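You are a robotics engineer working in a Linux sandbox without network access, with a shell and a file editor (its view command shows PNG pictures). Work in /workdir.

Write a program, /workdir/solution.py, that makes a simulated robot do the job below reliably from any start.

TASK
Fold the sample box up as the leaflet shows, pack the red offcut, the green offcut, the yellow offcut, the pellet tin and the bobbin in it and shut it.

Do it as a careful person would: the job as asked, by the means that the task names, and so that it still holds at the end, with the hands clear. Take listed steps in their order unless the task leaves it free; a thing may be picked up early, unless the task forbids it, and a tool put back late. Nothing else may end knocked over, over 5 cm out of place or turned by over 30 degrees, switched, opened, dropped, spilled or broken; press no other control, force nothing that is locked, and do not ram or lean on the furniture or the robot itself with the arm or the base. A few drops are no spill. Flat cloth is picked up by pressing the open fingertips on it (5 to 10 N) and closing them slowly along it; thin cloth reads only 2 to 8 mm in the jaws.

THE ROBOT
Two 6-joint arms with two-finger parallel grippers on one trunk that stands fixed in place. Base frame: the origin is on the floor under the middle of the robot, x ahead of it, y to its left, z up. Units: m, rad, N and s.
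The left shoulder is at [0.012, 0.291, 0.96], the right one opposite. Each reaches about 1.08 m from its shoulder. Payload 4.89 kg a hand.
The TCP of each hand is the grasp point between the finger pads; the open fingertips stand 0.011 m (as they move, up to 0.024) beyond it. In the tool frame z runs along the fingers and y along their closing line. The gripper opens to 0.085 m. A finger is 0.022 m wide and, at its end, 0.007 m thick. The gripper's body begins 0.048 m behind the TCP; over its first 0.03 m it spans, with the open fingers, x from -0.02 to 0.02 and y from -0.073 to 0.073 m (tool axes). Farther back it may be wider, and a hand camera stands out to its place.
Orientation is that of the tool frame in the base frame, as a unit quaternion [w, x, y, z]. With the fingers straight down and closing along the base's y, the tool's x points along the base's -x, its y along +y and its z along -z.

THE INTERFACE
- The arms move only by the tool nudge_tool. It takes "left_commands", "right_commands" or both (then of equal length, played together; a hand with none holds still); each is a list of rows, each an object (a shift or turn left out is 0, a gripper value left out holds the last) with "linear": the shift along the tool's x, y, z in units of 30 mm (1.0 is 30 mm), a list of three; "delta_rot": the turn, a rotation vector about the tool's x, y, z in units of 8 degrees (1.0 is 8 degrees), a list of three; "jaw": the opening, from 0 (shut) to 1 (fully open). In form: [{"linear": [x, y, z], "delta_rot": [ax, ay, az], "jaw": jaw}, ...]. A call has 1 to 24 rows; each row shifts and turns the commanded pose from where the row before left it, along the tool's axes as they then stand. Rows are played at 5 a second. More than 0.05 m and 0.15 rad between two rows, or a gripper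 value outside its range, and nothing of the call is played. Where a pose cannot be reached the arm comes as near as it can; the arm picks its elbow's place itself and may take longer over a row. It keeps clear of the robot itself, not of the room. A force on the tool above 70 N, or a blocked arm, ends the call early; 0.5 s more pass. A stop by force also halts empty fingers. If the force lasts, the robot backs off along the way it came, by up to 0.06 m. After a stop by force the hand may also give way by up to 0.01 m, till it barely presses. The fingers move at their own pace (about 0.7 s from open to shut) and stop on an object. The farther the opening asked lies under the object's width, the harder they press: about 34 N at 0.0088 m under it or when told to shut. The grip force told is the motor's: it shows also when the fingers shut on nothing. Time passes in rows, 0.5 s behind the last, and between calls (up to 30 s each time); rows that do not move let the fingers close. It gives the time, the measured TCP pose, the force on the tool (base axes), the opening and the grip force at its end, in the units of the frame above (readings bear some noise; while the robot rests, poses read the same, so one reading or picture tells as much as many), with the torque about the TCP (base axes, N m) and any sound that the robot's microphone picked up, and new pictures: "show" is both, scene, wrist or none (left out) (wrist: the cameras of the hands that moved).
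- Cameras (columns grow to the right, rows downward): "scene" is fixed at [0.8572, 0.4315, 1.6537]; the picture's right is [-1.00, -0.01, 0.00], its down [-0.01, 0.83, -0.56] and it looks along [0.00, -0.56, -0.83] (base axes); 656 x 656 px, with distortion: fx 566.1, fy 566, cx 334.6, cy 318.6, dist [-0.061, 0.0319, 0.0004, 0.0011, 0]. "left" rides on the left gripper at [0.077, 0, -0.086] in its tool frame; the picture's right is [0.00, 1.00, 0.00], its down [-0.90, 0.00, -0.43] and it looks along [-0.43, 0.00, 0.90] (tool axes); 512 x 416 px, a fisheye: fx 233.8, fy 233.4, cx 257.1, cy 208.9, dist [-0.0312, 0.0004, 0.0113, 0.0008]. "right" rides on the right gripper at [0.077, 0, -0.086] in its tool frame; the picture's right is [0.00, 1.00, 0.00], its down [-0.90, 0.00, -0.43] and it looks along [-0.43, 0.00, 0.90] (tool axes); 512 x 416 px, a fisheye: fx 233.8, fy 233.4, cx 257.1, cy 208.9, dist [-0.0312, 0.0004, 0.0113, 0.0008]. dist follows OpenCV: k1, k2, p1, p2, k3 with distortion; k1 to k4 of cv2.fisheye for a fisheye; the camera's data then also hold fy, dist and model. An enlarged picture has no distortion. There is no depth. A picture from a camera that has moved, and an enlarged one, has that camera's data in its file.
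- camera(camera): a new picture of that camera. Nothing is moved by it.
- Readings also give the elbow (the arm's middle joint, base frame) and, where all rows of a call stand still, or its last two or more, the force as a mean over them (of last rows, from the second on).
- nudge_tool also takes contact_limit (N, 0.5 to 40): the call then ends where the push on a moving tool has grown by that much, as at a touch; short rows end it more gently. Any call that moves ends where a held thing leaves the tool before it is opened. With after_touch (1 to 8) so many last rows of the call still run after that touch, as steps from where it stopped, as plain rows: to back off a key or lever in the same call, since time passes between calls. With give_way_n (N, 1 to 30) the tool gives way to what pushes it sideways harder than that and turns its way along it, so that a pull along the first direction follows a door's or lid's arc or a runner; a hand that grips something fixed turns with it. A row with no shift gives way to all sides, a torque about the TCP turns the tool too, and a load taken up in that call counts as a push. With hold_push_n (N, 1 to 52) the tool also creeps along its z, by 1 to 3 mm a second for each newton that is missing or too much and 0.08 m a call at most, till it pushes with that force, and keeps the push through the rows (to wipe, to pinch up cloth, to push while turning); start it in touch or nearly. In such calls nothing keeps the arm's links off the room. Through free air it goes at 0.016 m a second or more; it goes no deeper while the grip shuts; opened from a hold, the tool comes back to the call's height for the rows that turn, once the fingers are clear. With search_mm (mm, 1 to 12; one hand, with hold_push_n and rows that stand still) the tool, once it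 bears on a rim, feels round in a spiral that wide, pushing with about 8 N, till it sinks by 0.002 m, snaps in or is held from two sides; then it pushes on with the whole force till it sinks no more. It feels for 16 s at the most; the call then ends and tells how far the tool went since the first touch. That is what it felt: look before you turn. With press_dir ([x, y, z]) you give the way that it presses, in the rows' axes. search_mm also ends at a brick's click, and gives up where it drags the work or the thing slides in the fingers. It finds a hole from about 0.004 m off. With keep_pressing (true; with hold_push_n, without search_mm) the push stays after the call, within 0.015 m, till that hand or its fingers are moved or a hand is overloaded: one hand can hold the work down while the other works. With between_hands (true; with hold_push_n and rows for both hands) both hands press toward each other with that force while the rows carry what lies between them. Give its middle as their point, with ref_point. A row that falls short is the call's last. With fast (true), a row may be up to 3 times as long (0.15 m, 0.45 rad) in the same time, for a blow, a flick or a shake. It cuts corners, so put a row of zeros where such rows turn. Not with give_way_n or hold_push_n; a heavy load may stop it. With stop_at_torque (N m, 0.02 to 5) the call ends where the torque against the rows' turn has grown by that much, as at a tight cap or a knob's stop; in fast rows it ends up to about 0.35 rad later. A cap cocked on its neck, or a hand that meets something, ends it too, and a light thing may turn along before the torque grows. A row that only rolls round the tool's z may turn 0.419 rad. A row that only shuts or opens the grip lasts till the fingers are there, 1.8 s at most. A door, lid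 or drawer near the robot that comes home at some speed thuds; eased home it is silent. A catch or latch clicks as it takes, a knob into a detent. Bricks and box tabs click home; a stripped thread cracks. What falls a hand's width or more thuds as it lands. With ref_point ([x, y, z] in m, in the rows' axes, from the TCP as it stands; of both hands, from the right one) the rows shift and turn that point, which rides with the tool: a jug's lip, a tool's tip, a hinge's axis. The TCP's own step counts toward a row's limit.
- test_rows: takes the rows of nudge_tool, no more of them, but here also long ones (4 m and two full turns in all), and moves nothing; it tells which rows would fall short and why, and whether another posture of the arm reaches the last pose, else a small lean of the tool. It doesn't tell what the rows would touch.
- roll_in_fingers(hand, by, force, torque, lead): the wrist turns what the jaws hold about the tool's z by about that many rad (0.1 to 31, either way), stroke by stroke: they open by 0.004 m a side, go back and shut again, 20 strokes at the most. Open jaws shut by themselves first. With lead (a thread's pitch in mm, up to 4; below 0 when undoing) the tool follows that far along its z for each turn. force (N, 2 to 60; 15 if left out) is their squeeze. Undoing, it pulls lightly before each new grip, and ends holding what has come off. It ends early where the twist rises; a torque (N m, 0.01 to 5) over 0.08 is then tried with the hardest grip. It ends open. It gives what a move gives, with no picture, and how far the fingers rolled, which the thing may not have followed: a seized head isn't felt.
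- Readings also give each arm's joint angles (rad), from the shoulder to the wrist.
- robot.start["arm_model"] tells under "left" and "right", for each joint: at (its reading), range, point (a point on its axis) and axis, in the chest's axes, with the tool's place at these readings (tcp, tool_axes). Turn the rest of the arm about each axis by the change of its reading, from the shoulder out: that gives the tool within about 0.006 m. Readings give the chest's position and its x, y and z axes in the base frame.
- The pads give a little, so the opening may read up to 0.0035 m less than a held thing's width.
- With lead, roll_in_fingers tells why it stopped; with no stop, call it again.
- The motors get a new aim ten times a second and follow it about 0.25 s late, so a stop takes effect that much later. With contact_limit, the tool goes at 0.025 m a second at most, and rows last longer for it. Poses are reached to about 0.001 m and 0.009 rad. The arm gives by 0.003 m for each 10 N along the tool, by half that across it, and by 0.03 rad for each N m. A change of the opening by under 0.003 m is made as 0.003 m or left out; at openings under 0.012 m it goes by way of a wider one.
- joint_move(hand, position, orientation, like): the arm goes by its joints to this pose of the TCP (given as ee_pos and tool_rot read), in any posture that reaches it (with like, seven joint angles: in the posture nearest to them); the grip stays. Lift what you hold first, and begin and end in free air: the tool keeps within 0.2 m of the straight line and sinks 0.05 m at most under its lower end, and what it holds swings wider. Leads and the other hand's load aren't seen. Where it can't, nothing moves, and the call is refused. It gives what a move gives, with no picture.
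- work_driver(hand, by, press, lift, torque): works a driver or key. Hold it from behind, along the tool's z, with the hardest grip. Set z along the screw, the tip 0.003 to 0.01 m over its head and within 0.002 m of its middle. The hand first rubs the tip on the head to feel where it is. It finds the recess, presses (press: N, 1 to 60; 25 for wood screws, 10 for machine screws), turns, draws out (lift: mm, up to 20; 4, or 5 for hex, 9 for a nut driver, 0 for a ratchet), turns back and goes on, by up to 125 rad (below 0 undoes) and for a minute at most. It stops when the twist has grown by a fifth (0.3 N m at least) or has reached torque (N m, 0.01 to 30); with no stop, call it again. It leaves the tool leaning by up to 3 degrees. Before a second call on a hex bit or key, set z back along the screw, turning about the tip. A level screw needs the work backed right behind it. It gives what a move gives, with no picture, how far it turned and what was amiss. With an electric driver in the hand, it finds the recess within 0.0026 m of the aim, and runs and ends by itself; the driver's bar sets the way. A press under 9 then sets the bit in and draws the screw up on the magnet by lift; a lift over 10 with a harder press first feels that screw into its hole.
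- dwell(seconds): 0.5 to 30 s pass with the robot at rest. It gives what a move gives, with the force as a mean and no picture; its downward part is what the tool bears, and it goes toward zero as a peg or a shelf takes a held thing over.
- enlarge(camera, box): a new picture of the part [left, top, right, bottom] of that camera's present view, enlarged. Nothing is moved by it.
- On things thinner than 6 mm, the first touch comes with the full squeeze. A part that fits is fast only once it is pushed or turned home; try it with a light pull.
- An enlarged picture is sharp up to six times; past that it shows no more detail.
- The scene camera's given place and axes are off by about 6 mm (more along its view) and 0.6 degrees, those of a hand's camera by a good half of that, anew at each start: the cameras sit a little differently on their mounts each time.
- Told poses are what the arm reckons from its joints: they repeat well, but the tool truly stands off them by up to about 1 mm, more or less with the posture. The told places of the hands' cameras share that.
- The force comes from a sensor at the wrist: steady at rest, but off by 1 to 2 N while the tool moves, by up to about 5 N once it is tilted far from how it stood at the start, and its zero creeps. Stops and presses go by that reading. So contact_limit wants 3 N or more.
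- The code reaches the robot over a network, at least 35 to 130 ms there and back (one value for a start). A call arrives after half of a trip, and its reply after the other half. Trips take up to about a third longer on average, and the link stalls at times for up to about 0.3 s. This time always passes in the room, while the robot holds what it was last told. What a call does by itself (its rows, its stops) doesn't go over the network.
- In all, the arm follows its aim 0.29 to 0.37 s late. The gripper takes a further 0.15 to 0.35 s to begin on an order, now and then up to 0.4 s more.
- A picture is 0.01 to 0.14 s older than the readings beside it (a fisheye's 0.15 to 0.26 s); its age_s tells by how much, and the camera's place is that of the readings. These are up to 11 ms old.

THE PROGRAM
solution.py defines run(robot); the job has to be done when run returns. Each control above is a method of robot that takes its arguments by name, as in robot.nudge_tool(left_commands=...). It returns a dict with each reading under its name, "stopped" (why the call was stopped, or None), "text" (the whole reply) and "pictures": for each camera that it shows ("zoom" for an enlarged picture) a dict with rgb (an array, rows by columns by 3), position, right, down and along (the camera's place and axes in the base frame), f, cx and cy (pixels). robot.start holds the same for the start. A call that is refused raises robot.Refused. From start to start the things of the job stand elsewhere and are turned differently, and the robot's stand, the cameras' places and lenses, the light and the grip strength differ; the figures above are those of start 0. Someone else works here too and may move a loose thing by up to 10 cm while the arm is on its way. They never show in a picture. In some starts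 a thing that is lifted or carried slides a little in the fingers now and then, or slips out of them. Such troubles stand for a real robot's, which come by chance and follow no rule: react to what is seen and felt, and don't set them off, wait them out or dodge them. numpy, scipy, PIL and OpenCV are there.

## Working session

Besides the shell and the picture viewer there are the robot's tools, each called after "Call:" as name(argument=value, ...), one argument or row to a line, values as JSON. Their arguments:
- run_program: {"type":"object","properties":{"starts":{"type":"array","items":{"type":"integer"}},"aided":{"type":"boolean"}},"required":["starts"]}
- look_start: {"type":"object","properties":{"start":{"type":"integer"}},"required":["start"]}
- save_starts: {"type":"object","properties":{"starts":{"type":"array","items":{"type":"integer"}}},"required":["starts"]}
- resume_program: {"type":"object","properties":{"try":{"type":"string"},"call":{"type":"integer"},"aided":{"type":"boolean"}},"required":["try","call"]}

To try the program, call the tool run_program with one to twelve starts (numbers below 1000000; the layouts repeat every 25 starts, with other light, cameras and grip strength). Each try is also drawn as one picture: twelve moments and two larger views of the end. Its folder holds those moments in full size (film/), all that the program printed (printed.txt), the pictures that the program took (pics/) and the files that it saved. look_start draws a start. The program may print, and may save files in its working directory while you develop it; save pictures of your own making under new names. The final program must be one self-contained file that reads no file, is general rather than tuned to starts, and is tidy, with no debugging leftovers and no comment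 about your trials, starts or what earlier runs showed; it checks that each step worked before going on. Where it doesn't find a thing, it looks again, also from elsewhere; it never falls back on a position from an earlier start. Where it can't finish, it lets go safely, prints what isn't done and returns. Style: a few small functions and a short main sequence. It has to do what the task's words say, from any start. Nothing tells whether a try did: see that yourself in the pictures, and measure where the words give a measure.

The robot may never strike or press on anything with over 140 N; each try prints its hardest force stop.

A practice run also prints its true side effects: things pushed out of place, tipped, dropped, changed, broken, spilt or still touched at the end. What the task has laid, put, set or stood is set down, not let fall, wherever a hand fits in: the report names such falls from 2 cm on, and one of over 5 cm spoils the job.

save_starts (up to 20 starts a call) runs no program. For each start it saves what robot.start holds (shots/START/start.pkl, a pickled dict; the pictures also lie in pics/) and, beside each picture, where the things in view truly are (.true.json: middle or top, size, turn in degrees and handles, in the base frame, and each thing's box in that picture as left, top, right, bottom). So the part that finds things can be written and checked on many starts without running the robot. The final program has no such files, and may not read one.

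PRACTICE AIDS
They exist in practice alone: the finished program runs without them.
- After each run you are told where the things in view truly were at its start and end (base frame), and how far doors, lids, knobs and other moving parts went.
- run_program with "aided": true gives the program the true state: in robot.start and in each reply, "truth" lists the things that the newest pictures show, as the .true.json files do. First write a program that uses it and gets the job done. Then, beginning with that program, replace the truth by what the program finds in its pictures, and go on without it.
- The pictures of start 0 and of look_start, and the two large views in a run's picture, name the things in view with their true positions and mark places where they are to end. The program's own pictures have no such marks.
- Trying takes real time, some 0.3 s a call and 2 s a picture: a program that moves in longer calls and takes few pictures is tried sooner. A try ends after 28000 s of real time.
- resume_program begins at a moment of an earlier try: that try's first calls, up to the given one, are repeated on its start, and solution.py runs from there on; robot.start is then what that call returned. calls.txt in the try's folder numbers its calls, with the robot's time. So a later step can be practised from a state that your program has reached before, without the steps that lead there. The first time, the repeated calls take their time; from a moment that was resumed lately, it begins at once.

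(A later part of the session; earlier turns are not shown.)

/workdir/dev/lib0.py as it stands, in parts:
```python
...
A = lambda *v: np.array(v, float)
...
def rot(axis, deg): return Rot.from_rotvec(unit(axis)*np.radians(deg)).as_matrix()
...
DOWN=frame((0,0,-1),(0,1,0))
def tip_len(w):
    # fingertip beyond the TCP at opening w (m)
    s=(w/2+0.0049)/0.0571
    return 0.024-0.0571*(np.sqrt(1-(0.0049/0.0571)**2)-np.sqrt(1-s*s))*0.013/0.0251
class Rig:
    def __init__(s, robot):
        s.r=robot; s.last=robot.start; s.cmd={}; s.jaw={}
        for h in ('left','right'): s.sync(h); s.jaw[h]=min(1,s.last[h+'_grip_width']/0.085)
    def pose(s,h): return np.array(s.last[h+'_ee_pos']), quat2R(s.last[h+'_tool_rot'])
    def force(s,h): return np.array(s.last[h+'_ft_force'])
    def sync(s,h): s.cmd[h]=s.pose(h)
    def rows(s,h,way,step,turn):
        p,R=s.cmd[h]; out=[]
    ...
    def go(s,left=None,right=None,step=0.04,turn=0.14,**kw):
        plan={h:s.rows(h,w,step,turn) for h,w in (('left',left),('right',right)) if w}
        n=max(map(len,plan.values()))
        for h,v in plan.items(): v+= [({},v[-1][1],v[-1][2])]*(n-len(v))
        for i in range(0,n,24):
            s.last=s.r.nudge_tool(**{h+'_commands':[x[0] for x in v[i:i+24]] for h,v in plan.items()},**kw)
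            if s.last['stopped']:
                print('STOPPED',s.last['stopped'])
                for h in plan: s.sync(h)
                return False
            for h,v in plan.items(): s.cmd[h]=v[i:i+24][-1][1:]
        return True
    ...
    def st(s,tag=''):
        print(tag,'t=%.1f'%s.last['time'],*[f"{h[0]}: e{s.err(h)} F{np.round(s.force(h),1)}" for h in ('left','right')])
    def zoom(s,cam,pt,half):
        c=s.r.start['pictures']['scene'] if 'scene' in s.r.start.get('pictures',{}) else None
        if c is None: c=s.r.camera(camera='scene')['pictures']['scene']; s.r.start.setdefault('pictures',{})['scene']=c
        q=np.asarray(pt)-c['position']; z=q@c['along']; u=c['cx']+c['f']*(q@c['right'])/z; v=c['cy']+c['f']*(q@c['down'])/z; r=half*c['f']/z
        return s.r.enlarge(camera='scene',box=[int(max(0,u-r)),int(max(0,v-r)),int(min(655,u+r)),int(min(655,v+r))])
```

Call:
run_program(
  starts=[6],
)

```text
start 6: the program ran to its end; ended at 16 s after 16 calls; force stops 0; side effects: none; picture: runs/004_start6/film.png
truly, at the start (base frame, m): sample box middle [0.72, -0.067, 0.741], turned 6.0 degrees; red offcut middle [0.86, -0.315, 0.752], turned 91.0 degrees; sample box inside top [0.72, -0.065, 0.743], turned 6.0 degrees; green offcut middle [0.988, -0.199, 0.752], turned -66.0 degrees; yellow offcut middle [0.872, -0.437, 0.752], turned -87.0 degrees; pellet tin middle [1.072, -0.335, 0.755], turned 130.0 degrees; bobbin middle [0.903, 0.484, 0.755], turned 98.0 degrees; sample box left lid wing middle [0.591, 0.13, 0.741], turned to 0.0 degrees (shut 90.0, open 0.0); sample box left back ear middle [0.593, 0.025, 0.741], turned to 0.0 degrees (shut 90.0, open 0.0); sample box lid middle [0.697, 0.139, 0.741], turned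 to 0.0 degrees (shut 90.0, open 0.0); sample box back wall middle [0.708, 0.039, 0.741], turned to -0.0 degrees (shut 90.0, open 0.0); sample box inner wall middle [0.738, -0.227, 0.741], turned to -0.0 degrees (shut 90.0, open 0.0); sample box left side middle [0.605, -0.08, 0.741], turned to 0.0 degrees (shut 90.0, open 0.0); sample box lid flap middle [0.686, 0.235, 0.741], turned to 0.0 degrees (shut 90.0, open 0.0); sample box left front ear middle [0.617, -0.187, 0.741], turned to -0.0 degrees (shut 90.0, open 0.0); sample box wall top middle [0.735, -0.2, 0.741], turned to -0.0 degrees (shut 90.0, open 0.0)
truly, at the end (base frame, m): sample box middle [0.72, -0.067, 0.741], turned 6.0 degrees; red offcut middle [0.86, -0.315, 0.752], turned 91.0 degrees; sample box inside top [0.72, -0.065, 0.743], turned 6.0 degrees; green offcut middle [0.988, -0.199, 0.752], turned -66.0 degrees; yellow offcut middle [0.872, -0.437, 0.752], turned -87.0 degrees; pellet tin middle [1.072, -0.335, 0.755], turned 130.0 degrees; bobbin middle [0.903, 0.484, 0.755], turned 98.0 degrees
truly, parts that move: sample box left lid wing turns from 90 (shut) to 0 (open) degrees: 0 at the start, 0 to 0 on the way, 0 at the end; sample box left back ear turns from 90 (shut) to 0 (open) degrees: 0 at the start, 0 to 0 on the way, 0 at the end; sample box lid turns from 90 (shut) to 0 (open) degrees: 0 at the start, 0 to 0 on the way, 0 at the end; sample box back wall turns from 90 (shut) to 0 (open) degrees: -0 at the start, -0 to -0 on the way, -0 at the end; sample box inner wall turns from 90 (shut) to 0 (open) degrees: -0 at the start, -0 to -0 on the way, -0 at the end; sample box left side turns from 90 (shut) to 0 (open) degrees: 0 at the start, 0 to 0 on the way, 0 at the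 end; sample box lid flap turns from 90 (shut) to 0 (open) degrees: 0 at the start, 0 to 0 on the way, 0 at the end; sample box left front ear turns from 90 (shut) to 0 (open) degrees: -0 at the start, -0 to -0 on the way, -0 at the end
9]), 'f': 489.7, 'cx': 334.6, 'cy': 318.6, 'fy': 489.6, 'dist': array([-0.061 ,  0.0319,  0.0004,  0.0011,  0.    ]), 'model': 'radial', 'age_s': 0.035}
 t=4.0 l: e(array([-0.4,  0.5, -0.3]), 0.0) F[-0.3  0.3 -0.2] r: e(array([-0.1, -0.2,  0.2]), 0.99) F[-1.4 -4.6  2.7]
time: 4.0
left_ee_pos: [0.4996, 0.4505, 1.0997]
left_tool_rot: [0.0, 0.0, 1.0, 0.0]
left_ft_force: [-0.3, 0.3, -0.2]
left_wrist_torque: [-0.04, -0.04, 0.0]
left_grip_width: 0.0852
left_grip_force: 0.1
left_joint angles: [-0.379, -0.166, 0.0, 1.833, 1.667, 1.571, -0.379]
left_elbow: [-0.0032, 0.388, 1.379]
right_ee_pos: [0.6199, -0.1202, 1.2002]
right_tool_rot: [0.499, -0.501, 0.506, 0.494]
right_ft_force: [-1.4, -4.6, 2.7]
right_wrist_torque: [-0.34, 0.0, -0.15]
right_grip_width: 0.0852
right_grip_force: 0.0
right_joint angles: [-0.138, 0.349, 0.0, 1.365, 0.258, 0.131, -3.03]
right_elbow: [0.2049, -0.4332, 1.359]
left joints allow a turn about the tool's z of: [2.618, -3.316]
right joints allow a turn about the tool's z of: [6.283, 0.0]
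chest position: [0.0001, -0.0001, 0.9601]
chest axes: [[1.0, 0.0001, 0.0], [-0.0001, 1.0, 0.0], [0.0, 0.0, 1.0]]
 t=5.0 l: e(array([-0.3,  0.4, -0.3]), 0.0) F[-0.4  0.1 -0.2] r: e(array([-0.2, -0.1,  0.3]), 0.77) F[-0.9 -4.8  2.4]
0.0852
 t=7.3 l: e(array([-0.3,  0.4, -0.3]), 0.0) F[0.  0.3 0.3] r: e(array([-0.2, -0.2,  0.3]), 0.81) F[-1.  -4.7  2.4]
0.0424
 t=9.3 l: e(array([-0.3,  0.4, -0.3]), 0.0) F[0.  0.3 0.1] r: e(array([-0.2, -0.2,  0.3]), 0.81) F[-1.  -4.6  2.2]
0.0
 t=10.6 l: e(array([-0.4,  0.4, -0.3]), 0.0) F[-0.2  0.1  0.2] r: e(array([-0.2,  2.1,  0.2]), 79.0) F[-1.3 -4.8  2.5]
 t=11.7 l: e(array([-0.4,  0.5, -0.3]), 0.0) F[ 0.1  0.7 -0.1] r: e(array([-24.1,   1.2, -28.8]), 79.0) F[-0.8 -4.5  2.4]
 t=12.6 l: e(array([-0.3,  0.4, -0.3]), 0.0) F[-0.1  0.3 -0.3] r: e(array([-0.4,  1.4,  0.3]), 79.12) F[-1.1 -4.3  2.2]
 t=13.5 l: e(array([-0.4,  0.4, -0.3]), 0.0) F[0.5 0.1 0. ] r: e(array([-24.4,   0.7, -29.7]), 79.0) F[-1.2 -4.5  2.9]
 t=14.4 l: e(array([-0.3,  0.4, -0.3]), 0.0) F[ 0.1  0.1 -0.3] r: e(array([0.2, 1.1, 0.5]), 79.18) F[-1.4 -4.2  1.7]
 t=15.4 l: e(array([-0.4,  0.5, -0.3]), 0.0) F[-0.1  0.8 -0.2] r: e(array([-23.9,   1.3, -29. ]), 79.01) F[-0.4 -4.1  3.1]
 t=16.3 l: e(array([-0.3,  0.4, -0.3]), 0.0) F[0.2 0.6 0.1] r: e(array([-0.2,  1.4,  0.3]), 79.12) F[-1.1 -4.3  2.5]
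right hand would fall short: row 1 (row 1: joint 3 at its end (1 is at the shoulder); short by 0.357 m and 0.0 rad; no clear posture reaches the last pose from here)
```

```bash
cd /workdir; cat > dev/sheet.py <<'EOF'
import sys,glob,cv2,numpy as np
# usage: sheet.py run cols size [pattern/indices...]
d=sorted(glob.glob(f'/workdir/runs/{int(sys.argv[1]):03d}_*'))[0]; cols=int(sys.argv[2]); S=int(sys.argv[3])
fs=[f for f in sorted(glob.glob(d+'/pics/*.png')) if not f.split('/')[-1].startswith('000')]
if len(sys.argv)>4:
    sel=[]
    for a in sys.argv[4:]:
        if a[0].isdigit() and ':' in a or a.startswith(':') or a.startswith('-'):
            lo,hi=(a.split(':')+[''])[:2]; sel+=fs[int(lo) if lo else None:int(hi) if hi else None]
        else: sel+=[f for f in fs if a in f.split('/')[-1]]
    fs=sel
ims=[]
for f in fs:
    im=cv2.imread(f); k=S/max(im.shape[:2]); im=cv2.resize(im,None,fx=k,fy=k,interpolation=cv2.INTER_AREA)[:S,:S]
    g=np.clip((im/255.)**0.8*255*1.1,0,255).astype(np.uint8)
    im=cv2.copyMakeBorder(g,0,S-im.shape[0],0,S-im.shape[1],0); cv2.putText(im,f.split('/')[-1][:-4],(3,14),0,0.5,(0,255,255),1); ims.append(im)
while len(ims)%cols: ims.append(np.zeros((S,S,3),np.uint8))
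cv2.imwrite('/workdir/pics/sheet.png',np.vstack([np.hstack(ims[i:i+cols]) for i in range(0,len(ims),cols)]))
print(len(fs),'pictures')
EOF
python3 dev/sheet.py 4 2 600
```

```text
4 pictures
```

View /workdir/pics/sheet.png

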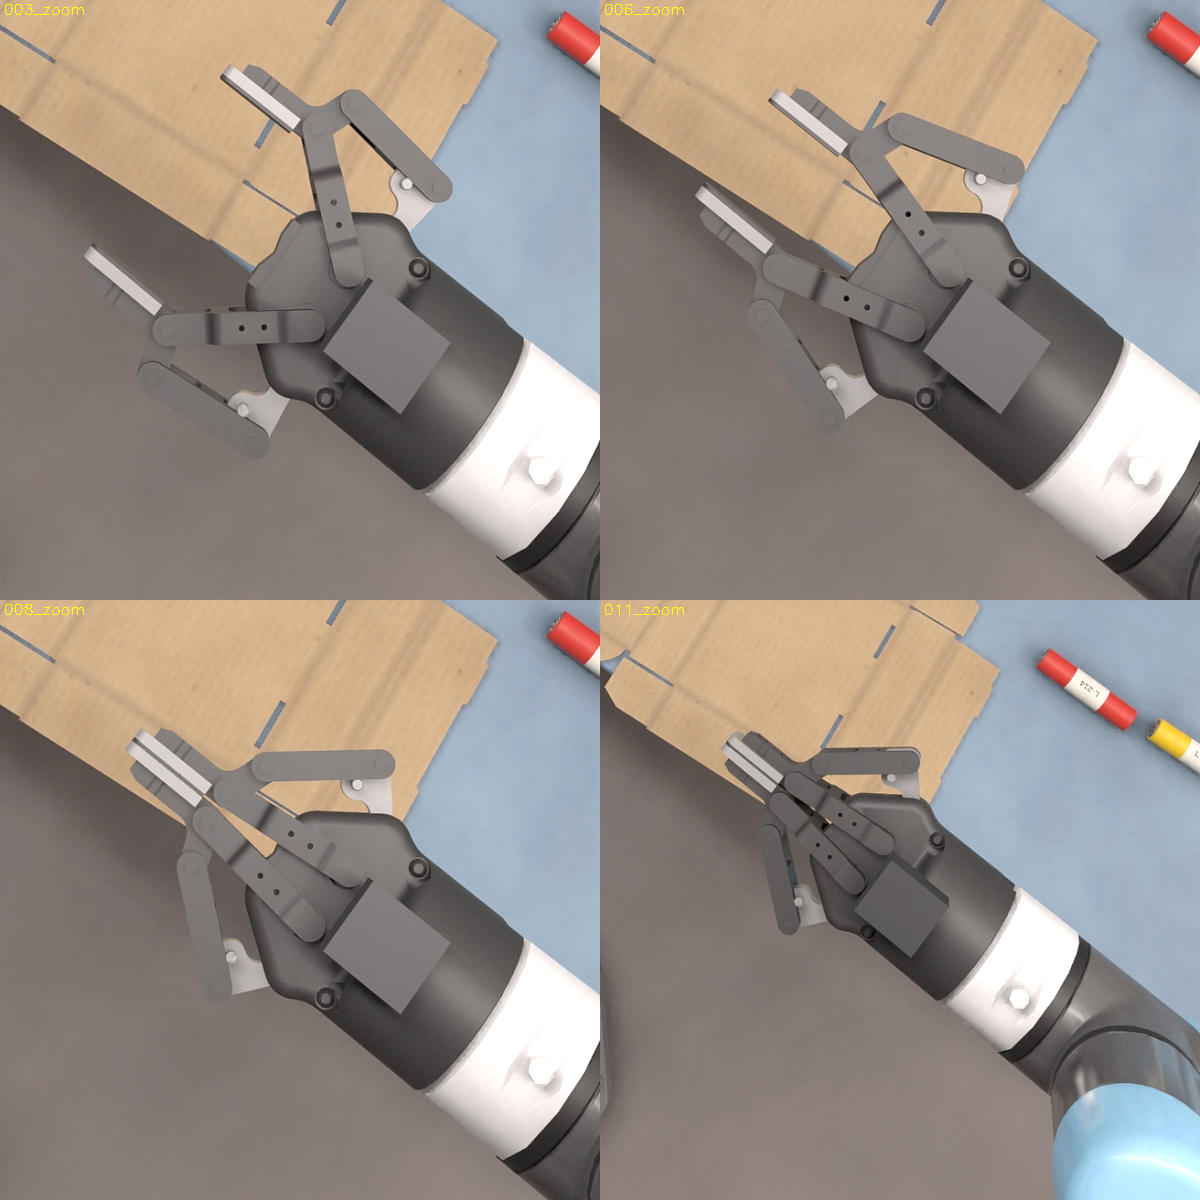

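```bash
cd /workdir; cat > /tmp/m.py <<'EOF'
import cv2, numpy as np, json, pickle
d='runs/004_start6/pics/'
S=4000
outs=[]
for i in (3,6,8):
    im=cv2.imread(d+f'{i:03d}_zoom.png'); j=json.load(open(d+f'{i:03d}_zoom.json'))
    zs=np.arange(-0.16,0.04,1/S); ys=np.arange(-0.08,0.08,1/S)
    Z,Y=np.meshgrid(zs,ys,indexing='ij')
    P=np.stack([0.62-Y,-0.12+Z,np.full_like(Z,1.211)],-1)
    Q=P-np.array(j['position']); z=Q@np.array(j['along'])
    u=(j['cx']+j['f']*(Q@np.array(j['right']))/z).astype(np.float32); v=(j['cy']+j['f']*(Q@np.array(j['down']))/z).astype(np.float32)
    w=cv2.convertScaleAbs(cv2.remap(im,u,v,cv2.INTER_LINEAR),alpha=1.3)
    for k in range(-160,41,10):
        r=int((k/1000+0.16)*S); cv2.line(w,(0,r),(640,r),(0,160,160),1) if k%20==0 else None; cv2.putText(w,str(k),(0,r),0,0.4,(0,255,255))
    for k in range(-80,81,20):
        r=int((k/1000+0.08)*S); cv2.line(w,(r,0),(r,800),(0,160,160),1); cv2.putText(w,str(k),(r,795),0,0.4,(0,255,255))
    outs.append(w)
cv2.imwrite('pics/grip.png',np.hstack(outs))
EOF
python3 /tmp/m.py
```

```text
(no output)
```

View /workdir/pics/grip.png

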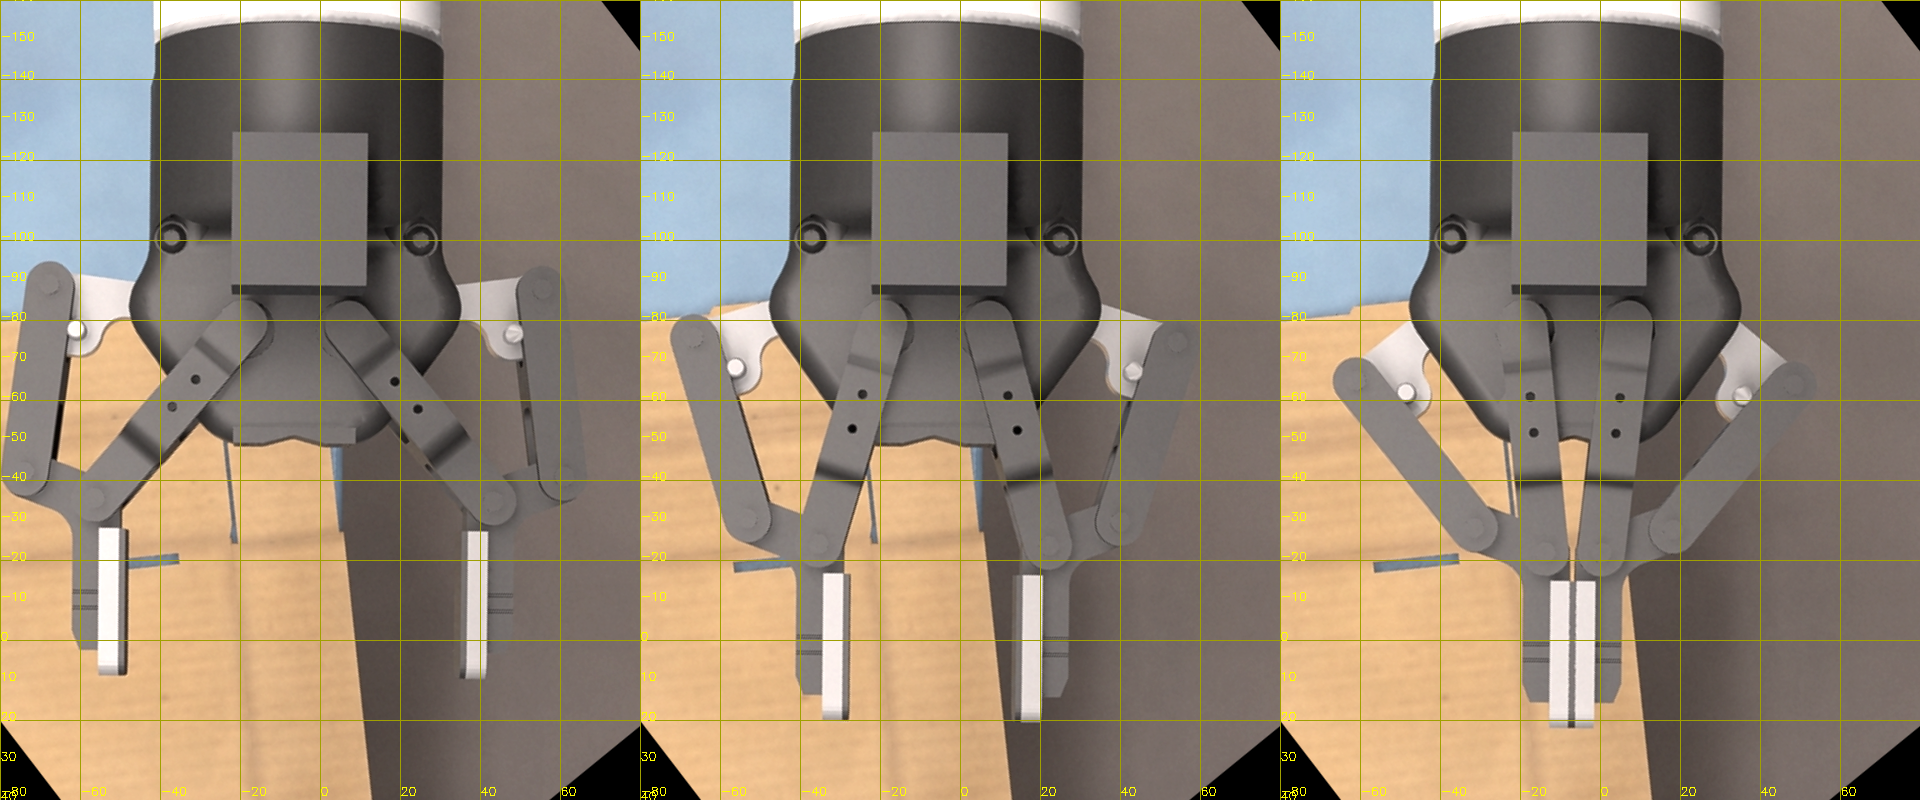

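```bash
cd /workdir; python3 - <<'EOF'
import re
s=open('dev/lib0.py').read()
a=s.index('def tip_len'); b=s.index('class Rig')
s=s[:a]+'''def tip_len(w): return 0.024-0.0568+np.sqrt(0.0571**2-(w/2-0.0059)**2)
TABLE=0.74
class Box:
    def __init__(s,c,yaw): s.c=A(c[0],c[1],TABLE); s.yaw=yaw; s.R=rot((0,0,1),yaw)
    def p(s,x,y,z): return s.c+s.R@A(x,y,z)/1000
    def loc(s,p): return s.R.T@(np.asarray(p)-s.c)*1000
    def tip(s,xyz,R,w=0,off=(0,0)):
        """TCP pose with the fingertip point (off = tool x,y in mm) at xyz (box frame, mm)"""
        Q=s.R@R
        return s.p(*xyz)-Q@A(off[0]/1000,off[1]/1000,tip_len(w)),Q
def true_box(truth):
    T={t['name']:t for t in truth}; b=T['sample box']
    return Box(b['centre'],b['yaw'])
def tr(r,tag=''):
    T=r.get('truth') or []
    o=[]
    for t in T:
        n=t['name'].replace('sample box','').strip()
        if n=='': o.append(f"box{t['centre']} y{t['yaw']} t{t['tilt']}")
        elif 'now' in t: o.append(f"{''.join(w[0] for w in n.split()) if ' ' in n else n}={t['now']:.0f}")
    print('  ',tag,' '.join(sorted(o)))
'''+s[b:]
open('dev/lib0.py','w').write(s)
EOF
cat > dev/e1.py <<'EOF'
def run(robot):
    g=Rig(robot); B=true_box(robot.start['truth'])
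    RL=rot((1,0,0),-35)@DOWN
    RR=rot((1,0,0),15)@DOWN
    g.go(left=[(*B.tip((0,50,80),RL),0),B.tip((0,50,15),RL)], right=[(*B.tip((-165,-20,150),RR),0),B.tip((-165,-20,20),RR)]); g.st('pre')
    g.go(left=[B.tip((0,50,-2),RL)],contact_limit=15); g.st('hold'); print(B.loc(g.pose('left')[0]+g.pose('left')[1]@A(0,0,0.024)), g.last['text'][:300])
    g.go(left=[g.cmd['left']]); g.st('still')
    g.go(left=[g.cmd['left']],hold_push_n=20,keep_pressing=True); g.st('keep');print(g.last['text'][-400:])
    tipR=lambda: np.round(B.loc(g.pose('right')[0]+g.pose('right')[1]@A(0,0,0.024)),1)
    g.go(right=[B.tip((-158,-20,-5),RR)],contact_limit=4,step=0.004); g.st('table'); print(tipR())
    tr(g.zoom('scene',B.p(-120,0,0),0.12))
EOF
cat dev/lib0.py dev/e1.py > solution.py
```

```text
(no output)
```

Call:
run_program(
  starts=[1],
  aided=true,
)

```text
start 1: the program ran to its end; ended at 9 s after 6 calls; force stops 0; side effects: lot box is still touched; picture: runs/005_start1/film.png
truly, at the start (base frame, m): sample box middle [0.829, -0.008, 0.741], turned -3.0 degrees; red offcut middle [0.706, -0.338, 0.752], turned -75.0 degrees; sample box inside top [0.829, -0.006, 0.743], turned -3.0 degrees; green offcut middle [0.985, -0.192, 0.752], turned -164.0 degrees; yellow offcut middle [1.027, -0.373, 0.752], turned 110.0 degrees; pellet tin middle [0.928, -0.323, 0.755], turned 16.0 degrees; bobbin middle [0.738, 0.343, 0.755], turned 169.0 degrees; sample box left front ear middle [0.707, -0.108, 0.741], turned to -0.0 degrees (shut 90.0, open 0.0); sample box left back ear middle [0.72, 0.104, 0.741], turned to 0.0 degrees (shut 90.0, open 0.0); sample box left lid wing middle [0.736, 0.208, 0.741], turned to 0.0 degrees (shut 90.0, open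 0.0); sample box inner wall middle [0.82, -0.169, 0.741], turned to 0.0 degrees (shut 90.0, open 0.0); sample box wall top middle [0.821, -0.142, 0.741], turned to -0.0 degrees (shut 90.0, open 0.0); sample box front wall middle [0.823, -0.114, 0.741], turned to -0.0 degrees (shut 90.0, open 0.0); sample box left side middle [0.713, -0.001, 0.741], turned to 0.0 degrees (shut 90.0, open 0.0); sample box lid middle [0.841, 0.199, 0.741], turned to 0.0 degrees (shut 90.0, open 0.0); sample box back wall middle [0.835, 0.098, 0.741], turned to -0.0 degrees (shut 90.0, open 0.0)
truly, at the end (base frame, m): sample box middle [0.83, -0.009, 0.741], turned -3.0 degrees; red offcut middle [0.706, -0.338, 0.752], turned -75.0 degrees; sample box inside top [0.83, -0.007, 0.743], turned -3.0 degrees; green offcut middle [0.985, -0.192, 0.752], turned -164.0 degrees; yellow offcut middle [1.027, -0.373, 0.752], turned 110.0 degrees; pellet tin middle [0.928, -0.323, 0.755], turned 16.0 degrees; bobbin middle [0.738, 0.343, 0.755], turned 169.0 degrees; sample box back wall middle [0.836, 0.097, 0.741], turned to 0.1 degrees (shut 90.0, open 0.0); sample box left side middle [0.714, -0.002, 0.741], turned to 0.1 degrees (shut 90.0, open 0.0); sample box left front ear middle [0.708, -0.109, 0.742], turned to -0.0 degrees (shut 90.0, open 0.0); sample box left back ear middle [0.72, 0.104, 0.741], turned to 0.1 degrees (shut 90.0, open 0.0); sample box right back ear middle [0.952, 0.09, 0.741], turned to 0.1 degrees (shut 90.0, open 0.0); sample box right side middle [0.946, -0.016, 0.741], turned to 0.1 degrees (shut 90.0, open 0.0); sample box lid middle [0.842, 0.198, 0.742], turned to -0.1 degrees (shut 90.0, open 0.0); sample box front wall middle [0.824, -0.115, 0.742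], turned to -0.0 degrees (shut 90.0, open 0.0); sample box left lid wing middle [0.737, 0.208, 0.742], turned to 0.0 degrees (shut 90.0, open 0.0)
truly, parts that move: sample box left front ear turns from 90 (shut) to 0 (open) degrees: -0 at the start, -0 to -0 on the way, -0 at the end; sample box left back ear turns from 90 (shut) to 0 (open) degrees: 0 at the start, 0 to 0.1 on the way, 0.1 at the end; sample box left lid wing turns from 90 (shut) to 0 (open) degrees: 0 at the start, 0 to 0 on the way, 0 at the end; sample box inner wall turns from 90 (shut) to 0 (open) degrees: 0 at the start, 0 to 0 on the way, 0 at the end; sample box wall top turns from 90 (shut) to 0 (open) degrees: -0 at the start, -0 to -0 on the way, -0 at the end; sample box front wall turns from 90 (shut) to 0 (open) degrees: -0 at the start, -0 to -0 on the way, -0 at the end; sample box left side turns from 90 (shut) to 0 (open) degrees: 0 at the start, 0 to 0.1 on the way, 0.1 at the end; sample box lid turns from 90 (shut) to 0 (open) degrees: 0 at the start, -0.1 to 0 on the way, -0.1 at the end
pre t=3.1 l: e(array([0.2, 0.3, 0.2]), 0.11) F[ 0.4 -0.2  0.9] r: e(array([-0.5, -0.1,  0.1]), 0.23) F[-0.1  1.2  1.1]
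hold t=4.5 l: e(array([0.3, 0.4, 6.8]), 0.55) F[-3.8  0.5 12.6] r: e(array([-0.7, -0.2,  0.4]), 0.24) F[0.4 0.8 1.3]
[ 0.3601 50.2944  4.9397] time: 4.5
left_ee_pos: [0.8326, 0.0561, 0.7645]
left_tool_rot: [-0.005, 0.026, 0.952, -0.304]
left_ft_force: [-3.8, 0.5, 12.6]
left_wrist_torque: [-0.06, 0.09, -0.03]
left_grip_width: 0.0
left_grip_force: 16.9
left_joint angles: [0.113, 1.058, 0.0, 1.084, 2.189, 0.955, 0.075]
left_elbow: [0.427, 0.3
still t=5.5 l: e(array([0.4, 0.4, 6.8]), 0.55) F[-3.7  0.7 12.8] r: e(array([-0.8, -0.2,  0.4]), 0.24) F[0.2 0.7 1.3]
keep t=6.4 l: e(array([0.6, 0.2, 6.8]), 0.37) F[-4.3  4.8 17.9] r: e(array([-0.9, -0.1,  0.5]), 0.24) F[0.1 1.1 1.1]
ft_force: [0.1, 1.1, 1.1]
right_wrist_torque: [-0.18, 0.02, -0.01]
right_grip_width: 0.0
right_grip_force: 16.7
right_joint angles: [0.309, 0.737, 0.0, 1.585, 2.417, 1.326, 0.368]
right_elbow: [0.33, -0.3269, 1.2748]
left joints allow a turn about the tool's z of: [3.142, -2.967]
chest position: [-0.0004, 0.0002, 0.9597]
chest axes: [[1.0, 0.0, 0.0006], [0.0, 1.0, -0.0001], [-0.0006, 0.0001, 1.0]]
STOPPED stopped in row 7 (right hand): the force on the tool changed by as much as was asked; the commanded pose now lies on the row's line, as far along as the tool got
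table t=8.6 l: e(array([ 0.8, -0.1,  6.7]), 0.45) F[-2.3  5.2 19.4] r: e(array([0., 0., 0.]), 0.0) F[1.4 0.9 3.3]
[-160.1  -19.6    0.3]
    box[0.83, -0.009, 0.741] y-3.0 t0 bw=0 fw=-0 lbe=0 lfe=-0 lid=-0 llw=0 ls=0 rbe=0 rs=0
```

```bash
cd /workdir; cat > dev/e1.py <<'EOF'
def run(robot):
    t0=time.time()
    g=Rig(robot); B=true_box(robot.start['truth'])
    RL=rot((1,0,0),-35)@DOWN
    RR=DOWN
    g.go(left=[(*B.tip((0,50,80),RL),0),B.tip((0,50,15),RL)], right=[(*B.tip((-160,-20,150),RR),0),B.tip((-160,-20,10),RR)])
    g.go(left=[B.tip((0,50,-5),RL)],step=0.005); g.st('hold')
    tipR=lambda: np.round(B.loc(g.pose('right')[0]+g.pose('right')[1]@A(0,0,0.024)),1)
    g.go(right=[B.tip((-160,-20,-5),RR)],contact_limit=3,step=0.002); g.st('table'); print(tipR())
    z=tipR()[2]+1.5
    g.go(right=[B.tip((-160,-20,z),RR)]); g.st('up')
    g.go(right=[B.tip((-140,-20,z),RR)],contact_limit=4,step=0.002); g.st('edge'); print(tipR())
    x0=tipR()[0]+0.7
    cam=lambda tag: tr(g.r.enlarge(camera='right',box=[180,130,330,290]),tag)
    cam('edge')
    for a in (5,10,20,30,45,60):
        g.go(right=[B.tip((x0+49.7*(1-np.cos(np.radians(a))),-20,z+49.7*np.sin(np.radians(a))),RR)],step=0.003); g.st(f'a{a}'); cam(a)
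    g.go(right=[B.tip((-170,-20,45),RR)],step=0.01); g.st('off'); cam('off')
    robot.dwell(seconds=10); cam('10s')
    print(time.time()-t0)
EOF
cat dev/lib0.py dev/e1.py > solution.py
```

```text
(no output)
```

Call:
run_program(
  starts=[1],
  aided=true,
)

```text
start 1: the program ran to its end; ended at 32 s after 22 calls; force stops 0; side effects: lot box is still touched; picture: runs/006_start1/film.png
truly, at the start (base frame, m): sample box middle [0.829, -0.008, 0.741], turned -3.0 degrees; red offcut middle [0.706, -0.338, 0.752], turned -75.0 degrees; sample box inside top [0.829, -0.006, 0.743], turned -3.0 degrees; green offcut middle [0.985, -0.192, 0.752], turned -164.0 degrees; yellow offcut middle [1.027, -0.373, 0.752], turned 110.0 degrees; pellet tin middle [0.928, -0.323, 0.755], turned 16.0 degrees; bobbin middle [0.738, 0.343, 0.755], turned 169.0 degrees; sample box left front ear middle [0.707, -0.108, 0.741], turned to -0.0 degrees (shut 90.0, open 0.0); sample box left back ear middle [0.72, 0.104, 0.741], turned to 0.0 degrees (shut 90.0, open 0.0); sample box left lid wing middle [0.736, 0.208, 0.741], turned to 0.0 degrees (shut 90.0, open 0.0); sample box inner wall middle [0.82, -0.169, 0.741], turned to 0.0 degrees (shut 90.0, open 0.0); sample box wall top middle [0.821, -0.142, 0.741], turned to -0.0 degrees (shut 90.0, open 0.0); sample box front wall middle [0.823, -0.114, 0.741], turned to -0.0 degrees (shut 90.0, open 0.0); sample box left side middle [0.713, -0.001, 0.741], turned to 0.0 degrees (shut 90.0, open 0.0); sample box lid middle [0.841, 0.199, 0.741], turned to 0.0 degrees (shut 90.0, open 0.0); sample box back wall middle [0.835, 0.098, 0.741], turned to -0.0 degrees (shut 90.0, open 0.0)
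truly, at the end (base frame, m): sample box middle [0.835, -0.007, 0.741], turned -2.0 degrees; red offcut middle [0.706, -0.338, 0.752], turned -75.0 degrees; sample box inside top [0.835, -0.006, 0.743], turned -2.0 degrees; green offcut middle [0.985, -0.192, 0.752], turned -164.0 degrees; yellow offcut middle [1.027, -0.373, 0.752], turned 110.0 degrees; pellet tin middle [0.928, -0.323, 0.755], turned 16.0 degrees; bobbin middle [0.738, 0.343, 0.755], turned 169.0 degrees; sample box back wall middle [0.838, 0.099, 0.741], turned to 0.0 degrees (shut 90.0, open 0.0); sample box left side middle [0.719, -0.004, 0.741], turned to 0.0 degrees (shut 90.0, open 0.0); sample box left back ear middle [0.722, 0.102, 0.742], turned to 0.0 degrees (shut 90.0, open 0.0); sample box left front ear middle [0.716, -0.111, 0.742], turned to 0.0 degrees (shut 90.0, open 0.0); sample box right back ear middle [0.954, 0.095, 0.742], turned to 0.0 degrees (shut 90.0, open 0.0); sample box right side middle [0.951, -0.011, 0.742], turned to 0.0 degrees (shut 90.0, open 0.0); sample box lid middle [0.841, 0.2, 0.741], turned to -0.0 degrees (shut 90.0, open 0.0); sample box front wall middle [0.832, -0.114, 0.741], turned to -0.0 degrees (shut 90.0, open 0.0); sample box left lid wing middle [0.735, 0.206, 0.742], turned to 0.0 degrees (shut 90.0, open 0.0)
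truly, parts that move: sample box left front ear turns from 90 (shut) to 0 (open) degrees: -0 at the start, -0 to -0 on the way, 0 at the end; sample box left back ear turns from 90 (shut) to 0 (open) degrees: 0 at the start, 0 to 0.1 on the way, 0 at the end; sample box left lid wing turns from 90 (shut) to 0 (open) degrees: 0 at the start, 0 to 0 on the way, 0 at the end; sample box inner wall turns from 90 (shut) to 0 (open) degrees: 0 at the start, 0 to 0 on the way, 0 at the end; sample box wall top turns from 90 (shut) to 0 (open) degrees: -0 at the start, -0 to -0 on the way, -0 at the end; sample box front wall turns from 90 (shut) to 0 (open) degrees: -0 at the start, -0 to -0 on the way, -0 at the end; sample box left side turns from 90 (shut) to 0 (open) degrees: 0 at the start, 0 to 0 on the way, 0 at the end; sample box lid turns from 90 (shut) to 0 (open) degrees: 0 at the start, 0 to 0 on the way, -0 at the end
.8] r: e(array([-0.6,  0.1,  0.1]), 0.26) F[-0.3  0.8  0.2]
STOPPED stopped in row 8 (right hand): the force on the tool changed by as much as was asked; the commanded pose now lies on the row's line, as far along as the tool got
table t=6.9 l: e(array([ 0.7,  0.1, 10.9]), 0.71) F[-0.7  0.2  3.1] r: e(array([0., 0., 0.]), 0.0) F[-1.   0.4  0.8]
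[-160.1  -19.3   -0.9]
up t=7.9 l: e(array([ 0.7,  0.1, 10.8]), 0.71) F[-0.4 -0.7  3.7] r: e(array([ 0. , -0.2, -0.4]), 0.41) F[-0.5  0.6  0.3]
STOPPED stopped in row 9 (right hand): the force on the tool changed by as much as was asked; the commanded pose now lies on the row's line, as far along as the tool got
edge t=10.3 l: e(array([ 1.5,  0.5, 11.2]), 0.63) F[ 0.5 -0.4  1.7] r: e(array([0., 0., 0.]), 0.0) F[-0.9  0.1  0.1]
[-147.   -20.6    0.7]
   edge box[0.835, -0.007, 0.741] y-2.0 t0 bw=0 fw=0 lbe=0 lfe=0 lid=-0 llw=0 ls=0 rbe=0 rs=0
a5 t=11.5 l: e(array([ 1.5,  0.4, 11.2]), 0.62) F[0.4 0.5 1.5] r: e(array([ 0.2, -0.2, -0.6]), 0.47) F[ 0.2 -0.7 -0.4]
   5 box[0.835, -0.007, 0.741] y-2.0 t0 bw=0 fw=-0 lbe=0 lfe=0 lid=-0 llw=0 ls=0 rbe=0 rs=0
a10 t=12.8 l: e(array([ 1.5,  0.4, 11.2]), 0.62) F[ 0.2 -0.1  1.5] r: e(array([ 0.5,  0.1, -0.7]), 0.46) F[-0.1  0.3 -0.7]
   10 box[0.835, -0.007, 0.741] y-2.0 t0 bw=0 fw=-0 lbe=0 lfe=0 lid=-0 llw=0 ls=0 rbe=0 rs=0
a20 t=14.2 l: e(array([ 1.5,  0.4, 11.2]), 0.62) F[0.1 0.1 1.5] r: e(array([ 0.1, -0. , -0.5]), 0.46) F[ 0.1  0.3 -0.3]
   20 box[0.835, -0.007, 0.741] y-2.0 t0 bw=0 fw=-0 lbe=0 lfe=0 lid=-0 llw=0 ls=0 rbe=0 rs=0
a30 t=15.7 l: e(array([ 1.5,  0.4, 11.2]), 0.62) F[0.1 0.  1.6] r: e(array([ 0.2,  0.3, -0.5]), 0.47) F[-0.3  0.6 -0.4]
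   30 box[0.835, -0.007, 0.741] y-2.0 t0 bw=0 fw=-0 lbe=0 lfe=0 lid=-0 llw=0 ls=0 rbe=0 rs=0
a45 t=17.5 l: e(array([ 1.5,  0.4, 11.2]), 0.62) F[0.  0.  1.6] r: e(array([ 0.5, -0.2, -0.6]), 0.46) F[-0.4 -0.1 -0.5]
   45 box[0.835, -0.007, 0.741] y-2.0 t0 bw=0 fw=-0 lbe=0 lfe=0 lid=-0 llw=0 ls=0 rbe=0 rs=0
a60 t=19.4 l: e(array([ 1.5,  0.4, 11.2]), 0.62) F[0.2 0.2 1.4] r: e(array([ 0.6, -0.3, -0.6]), 0.46) F[-0.6  0.7 -0.4]
   60 box[0.835, -0.007, 0.741] y-2.0 t0 bw=0 fw=-0 lbe=0 lfe=0 lid=-0 llw=0 ls=0 rbe=0 rs=0
off t=21.2 l: e(array([ 1.5,  0.4, 11.2]), 0.62) F[0.3 0.1 1. ] r: e(array([ 0.3,  0.5, -0.2]), 0.34) F[ 0.1  0.2 -0.2]
   off box[0.835, -0.007, 0.741] y-2.0 t0 bw=0 fw=-0 lbe=0 lfe=0 lid=-0 llw=0 ls=0 rbe=0 rs=0
   10s box[0.835, -0.007, 0.741] y-2.0 t0 bw=0 fw=-0 lbe=0 lfe=0 lid=-0 llw=0 ls=0 rbe=0 rs=0
52.46249747276306
```

```bash
cd /workdir; cat runs/006*/printed.txt | cut -c1-170; python3 dev/sheet.py 6 3 400 zoom
```

```text
hold t=4.7 l: e(array([0.6, 0. , 9.8]), 0.58) F[-2.6  1.2 18.8] r: e(array([-0.6,  0.1,  0.1]), 0.26) F[-0.3  0.8  0.2]
STOPPED stopped in row 8 (right hand): the force on the tool changed by as much as was asked; the commanded pose now lies on the row's line, as far along as the tool got
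table t=6.9 l: e(array([ 0.7,  0.1, 10.9]), 0.71) F[-0.7  0.2  3.1] r: e(array([0., 0., 0.]), 0.0) F[-1.   0.4  0.8]
[-160.1  -19.3   -0.9]
up t=7.9 l: e(array([ 0.7,  0.1, 10.8]), 0.71) F[-0.4 -0.7  3.7] r: e(array([ 0. , -0.2, -0.4]), 0.41) F[-0.5  0.6  0.3]
STOPPED stopped in row 9 (right hand): the force on the tool changed by as much as was asked; the commanded pose now lies on the row's line, as far along as the tool got
edge t=10.3 l: e(array([ 1.5,  0.5, 11.2]), 0.63) F[ 0.5 -0.4  1.7] r: e(array([0., 0., 0.]), 0.0) F[-0.9  0.1  0.1]
[-147.   -20.6    0.7]
   edge box[0.835, -0.007, 0.741] y-2.0 t0 bw=0 fw=0 lbe=0 lfe=0 lid=-0 llw=0 ls=0 rbe=0 rs=0
a5 t=11.5 l: e(array([ 1.5,  0.4, 11.2]), 0.62) F[0.4 0.5 1.5] r: e(array([ 0.2, -0.2, -0.6]), 0.47) F[ 0.2 -0.7 -0.4]
   5 box[0.835, -0.007, 0.741] y-2.0 t0 bw=0 fw=-0 lbe=0 lfe=0 lid=-0 llw=0 ls=0 rbe=0 rs=0
a10 t=12.8 l: e(array([ 1.5,  0.4, 11.2]), 0.62) F[ 0.2 -0.1  1.5] r: e(array([ 0.5,  0.1, -0.7]), 0.46) F[-0.1  0.3 -0.7]
   10 box[0.835, -0.007, 0.741] y-2.0 t0 bw=0 fw=-0 lbe=0 lfe=0 lid=-0 llw=0 ls=0 rbe=0 rs=0
a20 t=14.2 l: e(array([ 1.5,  0.4, 11.2]), 0.62) F[0.1 0.1 1.5] r: e(array([ 0.1, -0. , -0.5]), 0.46) F[ 0.1  0.3 -0.3]
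   20 box[0.835, -0.007, 0.741] y-2.0 t0 bw=0 fw=-0 lbe=0 lfe=0 lid=-0 llw=0 ls=0 rbe=0 rs=0
a30 t=15.7 l: e(array([ 1.5,  0.4, 11.2]), 0.62) F[0.1 0.  1.6] r: e(array([ 0.2,  0.3, -0.5]), 0.47) F[-0.3  0.6 -0.4]
   30 box[0.835, -0.007, 0.741] y-2.0 t0 bw=0 fw=-0 lbe=0 lfe=0 lid=-0 llw=0 ls=0 rbe=0 rs=0
a45 t=17.5 l: e(array([ 1.5,  0.4, 11.2]), 0.62) F[0.  0.  1.6] r: e(array([ 0.5, -0.2, -0.6]), 0.46) F[-0.4 -0.1 -0.5]
   45 box[0.835, -0.007, 0.741] y-2.0 t0 bw=0 fw=-0 lbe=0 lfe=0 lid=-0 llw=0 ls=0 rbe=0 rs=0
a60 t=19.4 l: e(array([ 1.5,  0.4, 11.2]), 0.62) F[0.2 0.2 1.4] r: e(array([ 0.6, -0.3, -0.6]), 0.46) F[-0.6  0.7 -0.4]
   60 box[0.835, -0.007, 0.741] y-2.0 t0 bw=0 fw=-0 lbe=0 lfe=0 lid=-0 llw=0 ls=0 rbe=0 rs=0
off t=21.2 l: e(array([ 1.5,  0.4, 11.2]), 0.62) F[0.3 0.1 1. ] r: e(array([ 0.3,  0.5, -0.2]), 0.34) F[ 0.1  0.2 -0.2]
   off box[0.835, -0.007, 0.741] y-2.0 t0 bw=0 fw=-0 lbe=0 lfe=0 lid=-0 llw=0 ls=0 rbe=0 rs=0
   10s box[0.835, -0.007, 0.741] y-2.0 t0 bw=0 fw=-0 lbe=0 lfe=0 lid=-0 llw=0 ls=0 rbe=0 rs=0
52.46249747276306
9 pictures
```

View /workdir/pics/sheet.png

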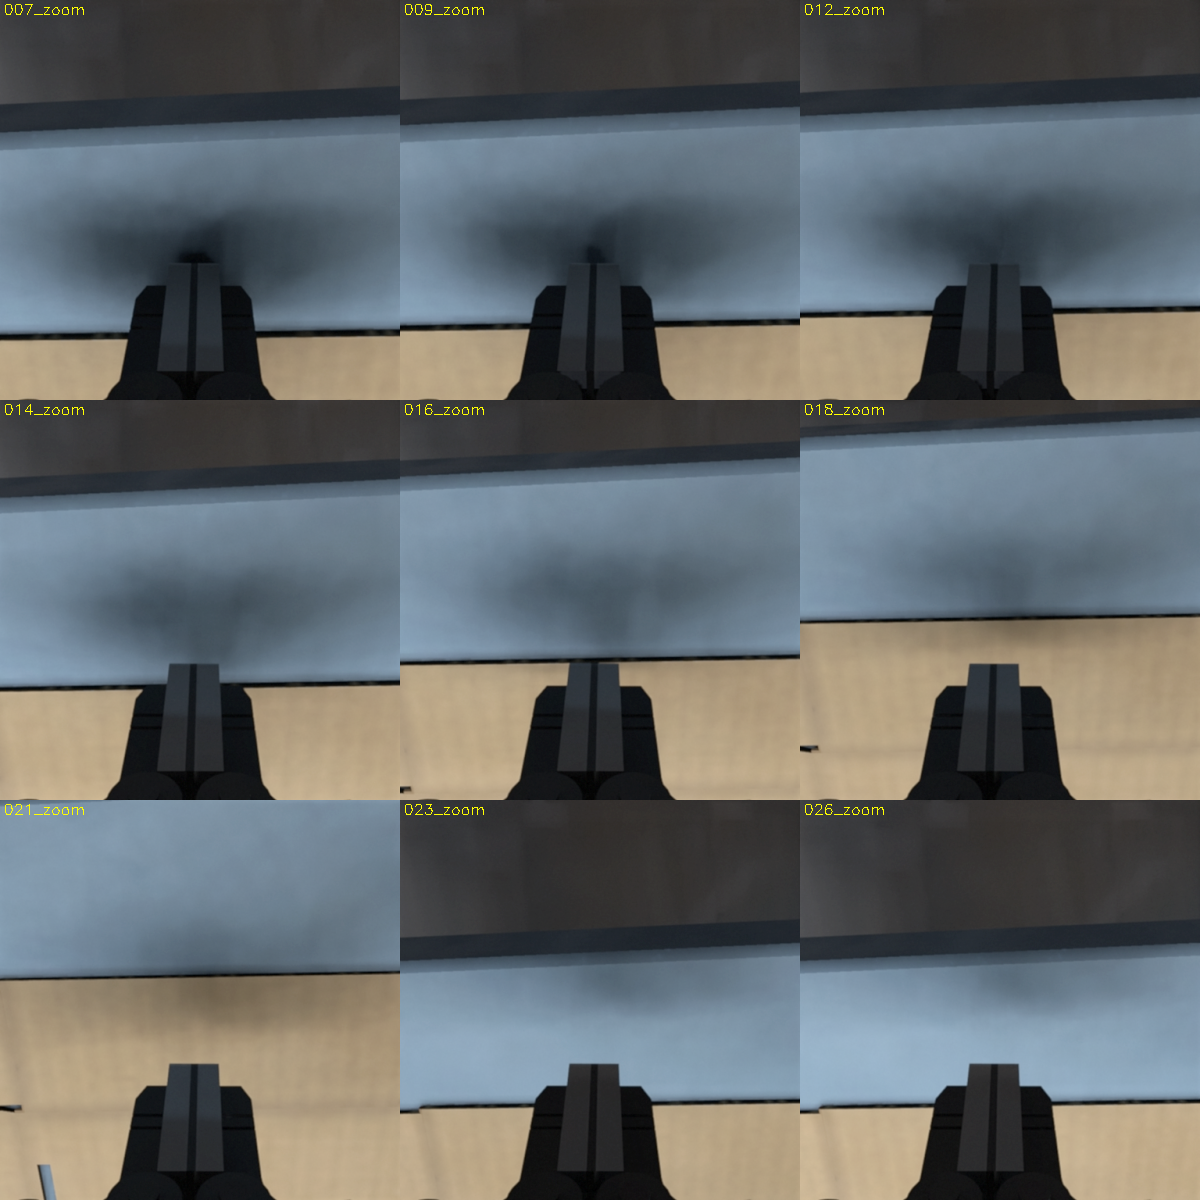

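```bash
cd /workdir; cat > dev/e1.py <<'EOF'
def run(robot):
    t0=time.time()
    g=Rig(robot); B=true_box(robot.start['truth'])
    RL=rot((1,0,0),-35)@DOWN
    RR=DOWN
    g.go(left=[(*B.tip((0,50,80),RL),0),B.tip((0,50,6),RL)], right=[(*B.tip((-160,-20,150),RR),0),B.tip((-160,-20,5),RR)])
    g.go(left=[g.cmd['left']]*3,hold_push_n=25,keep_pressing=True,press_dir=(g.cmd['left'][1].T@A(0,0,-1)).tolist()); g.st('hold')
    tipR=lambda: np.round(B.loc(g.pose('right')[0]+g.pose('right')[1]@A(0,0,0.024)),1)
    g.go(right=[B.tip((-160,-20,-5),RR)],contact_limit=3,step=0.002); print(tipR())
    z=tipR()[2]+1.8
    g.go(right=[B.tip((-160,-20,z),RR)])
    g.go(right=[B.tip((-140,-20,z),RR)],contact_limit=5,step=0.002); g.st('edge'); print(tipR())
    x0=tipR()[0]+0.7
    cam=lambda tag: tr(g.r.enlarge(camera='right',box=[180,130,330,290]),tag)
    for a in (5,10,20,30,45,60):
        g.go(right=[B.tip((x0+49.7*(1-np.cos(np.radians(a))),-20,z+49.7*np.sin(np.radians(a))),RR)],step=0.003); g.st(f'a{a}')
        if a in (10,30,60): cam(a)
    g.go(right=[B.tip((-170,-20,45),RR)],step=0.01); cam('off')
    robot.dwell(seconds=5); cam('5s')
    print(time.time()-t0)
EOF
sed -i "s/        print(tag,'t=%.1f'.*/        print(tag,'t=%.1f'%s.last['time'],*[f\"{h[0]}:e{s.err(h)[0]} F{np.round(s.force(h),1)}\" for h in ('left','right')])/; s/print('STOPPED',s.last\['stopped'\])/print('STOP',s.last['stopped'][:70])/" dev/lib0.py
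cat dev/lib0.py dev/e1.py > solution.py
```

```text
(no output)
```

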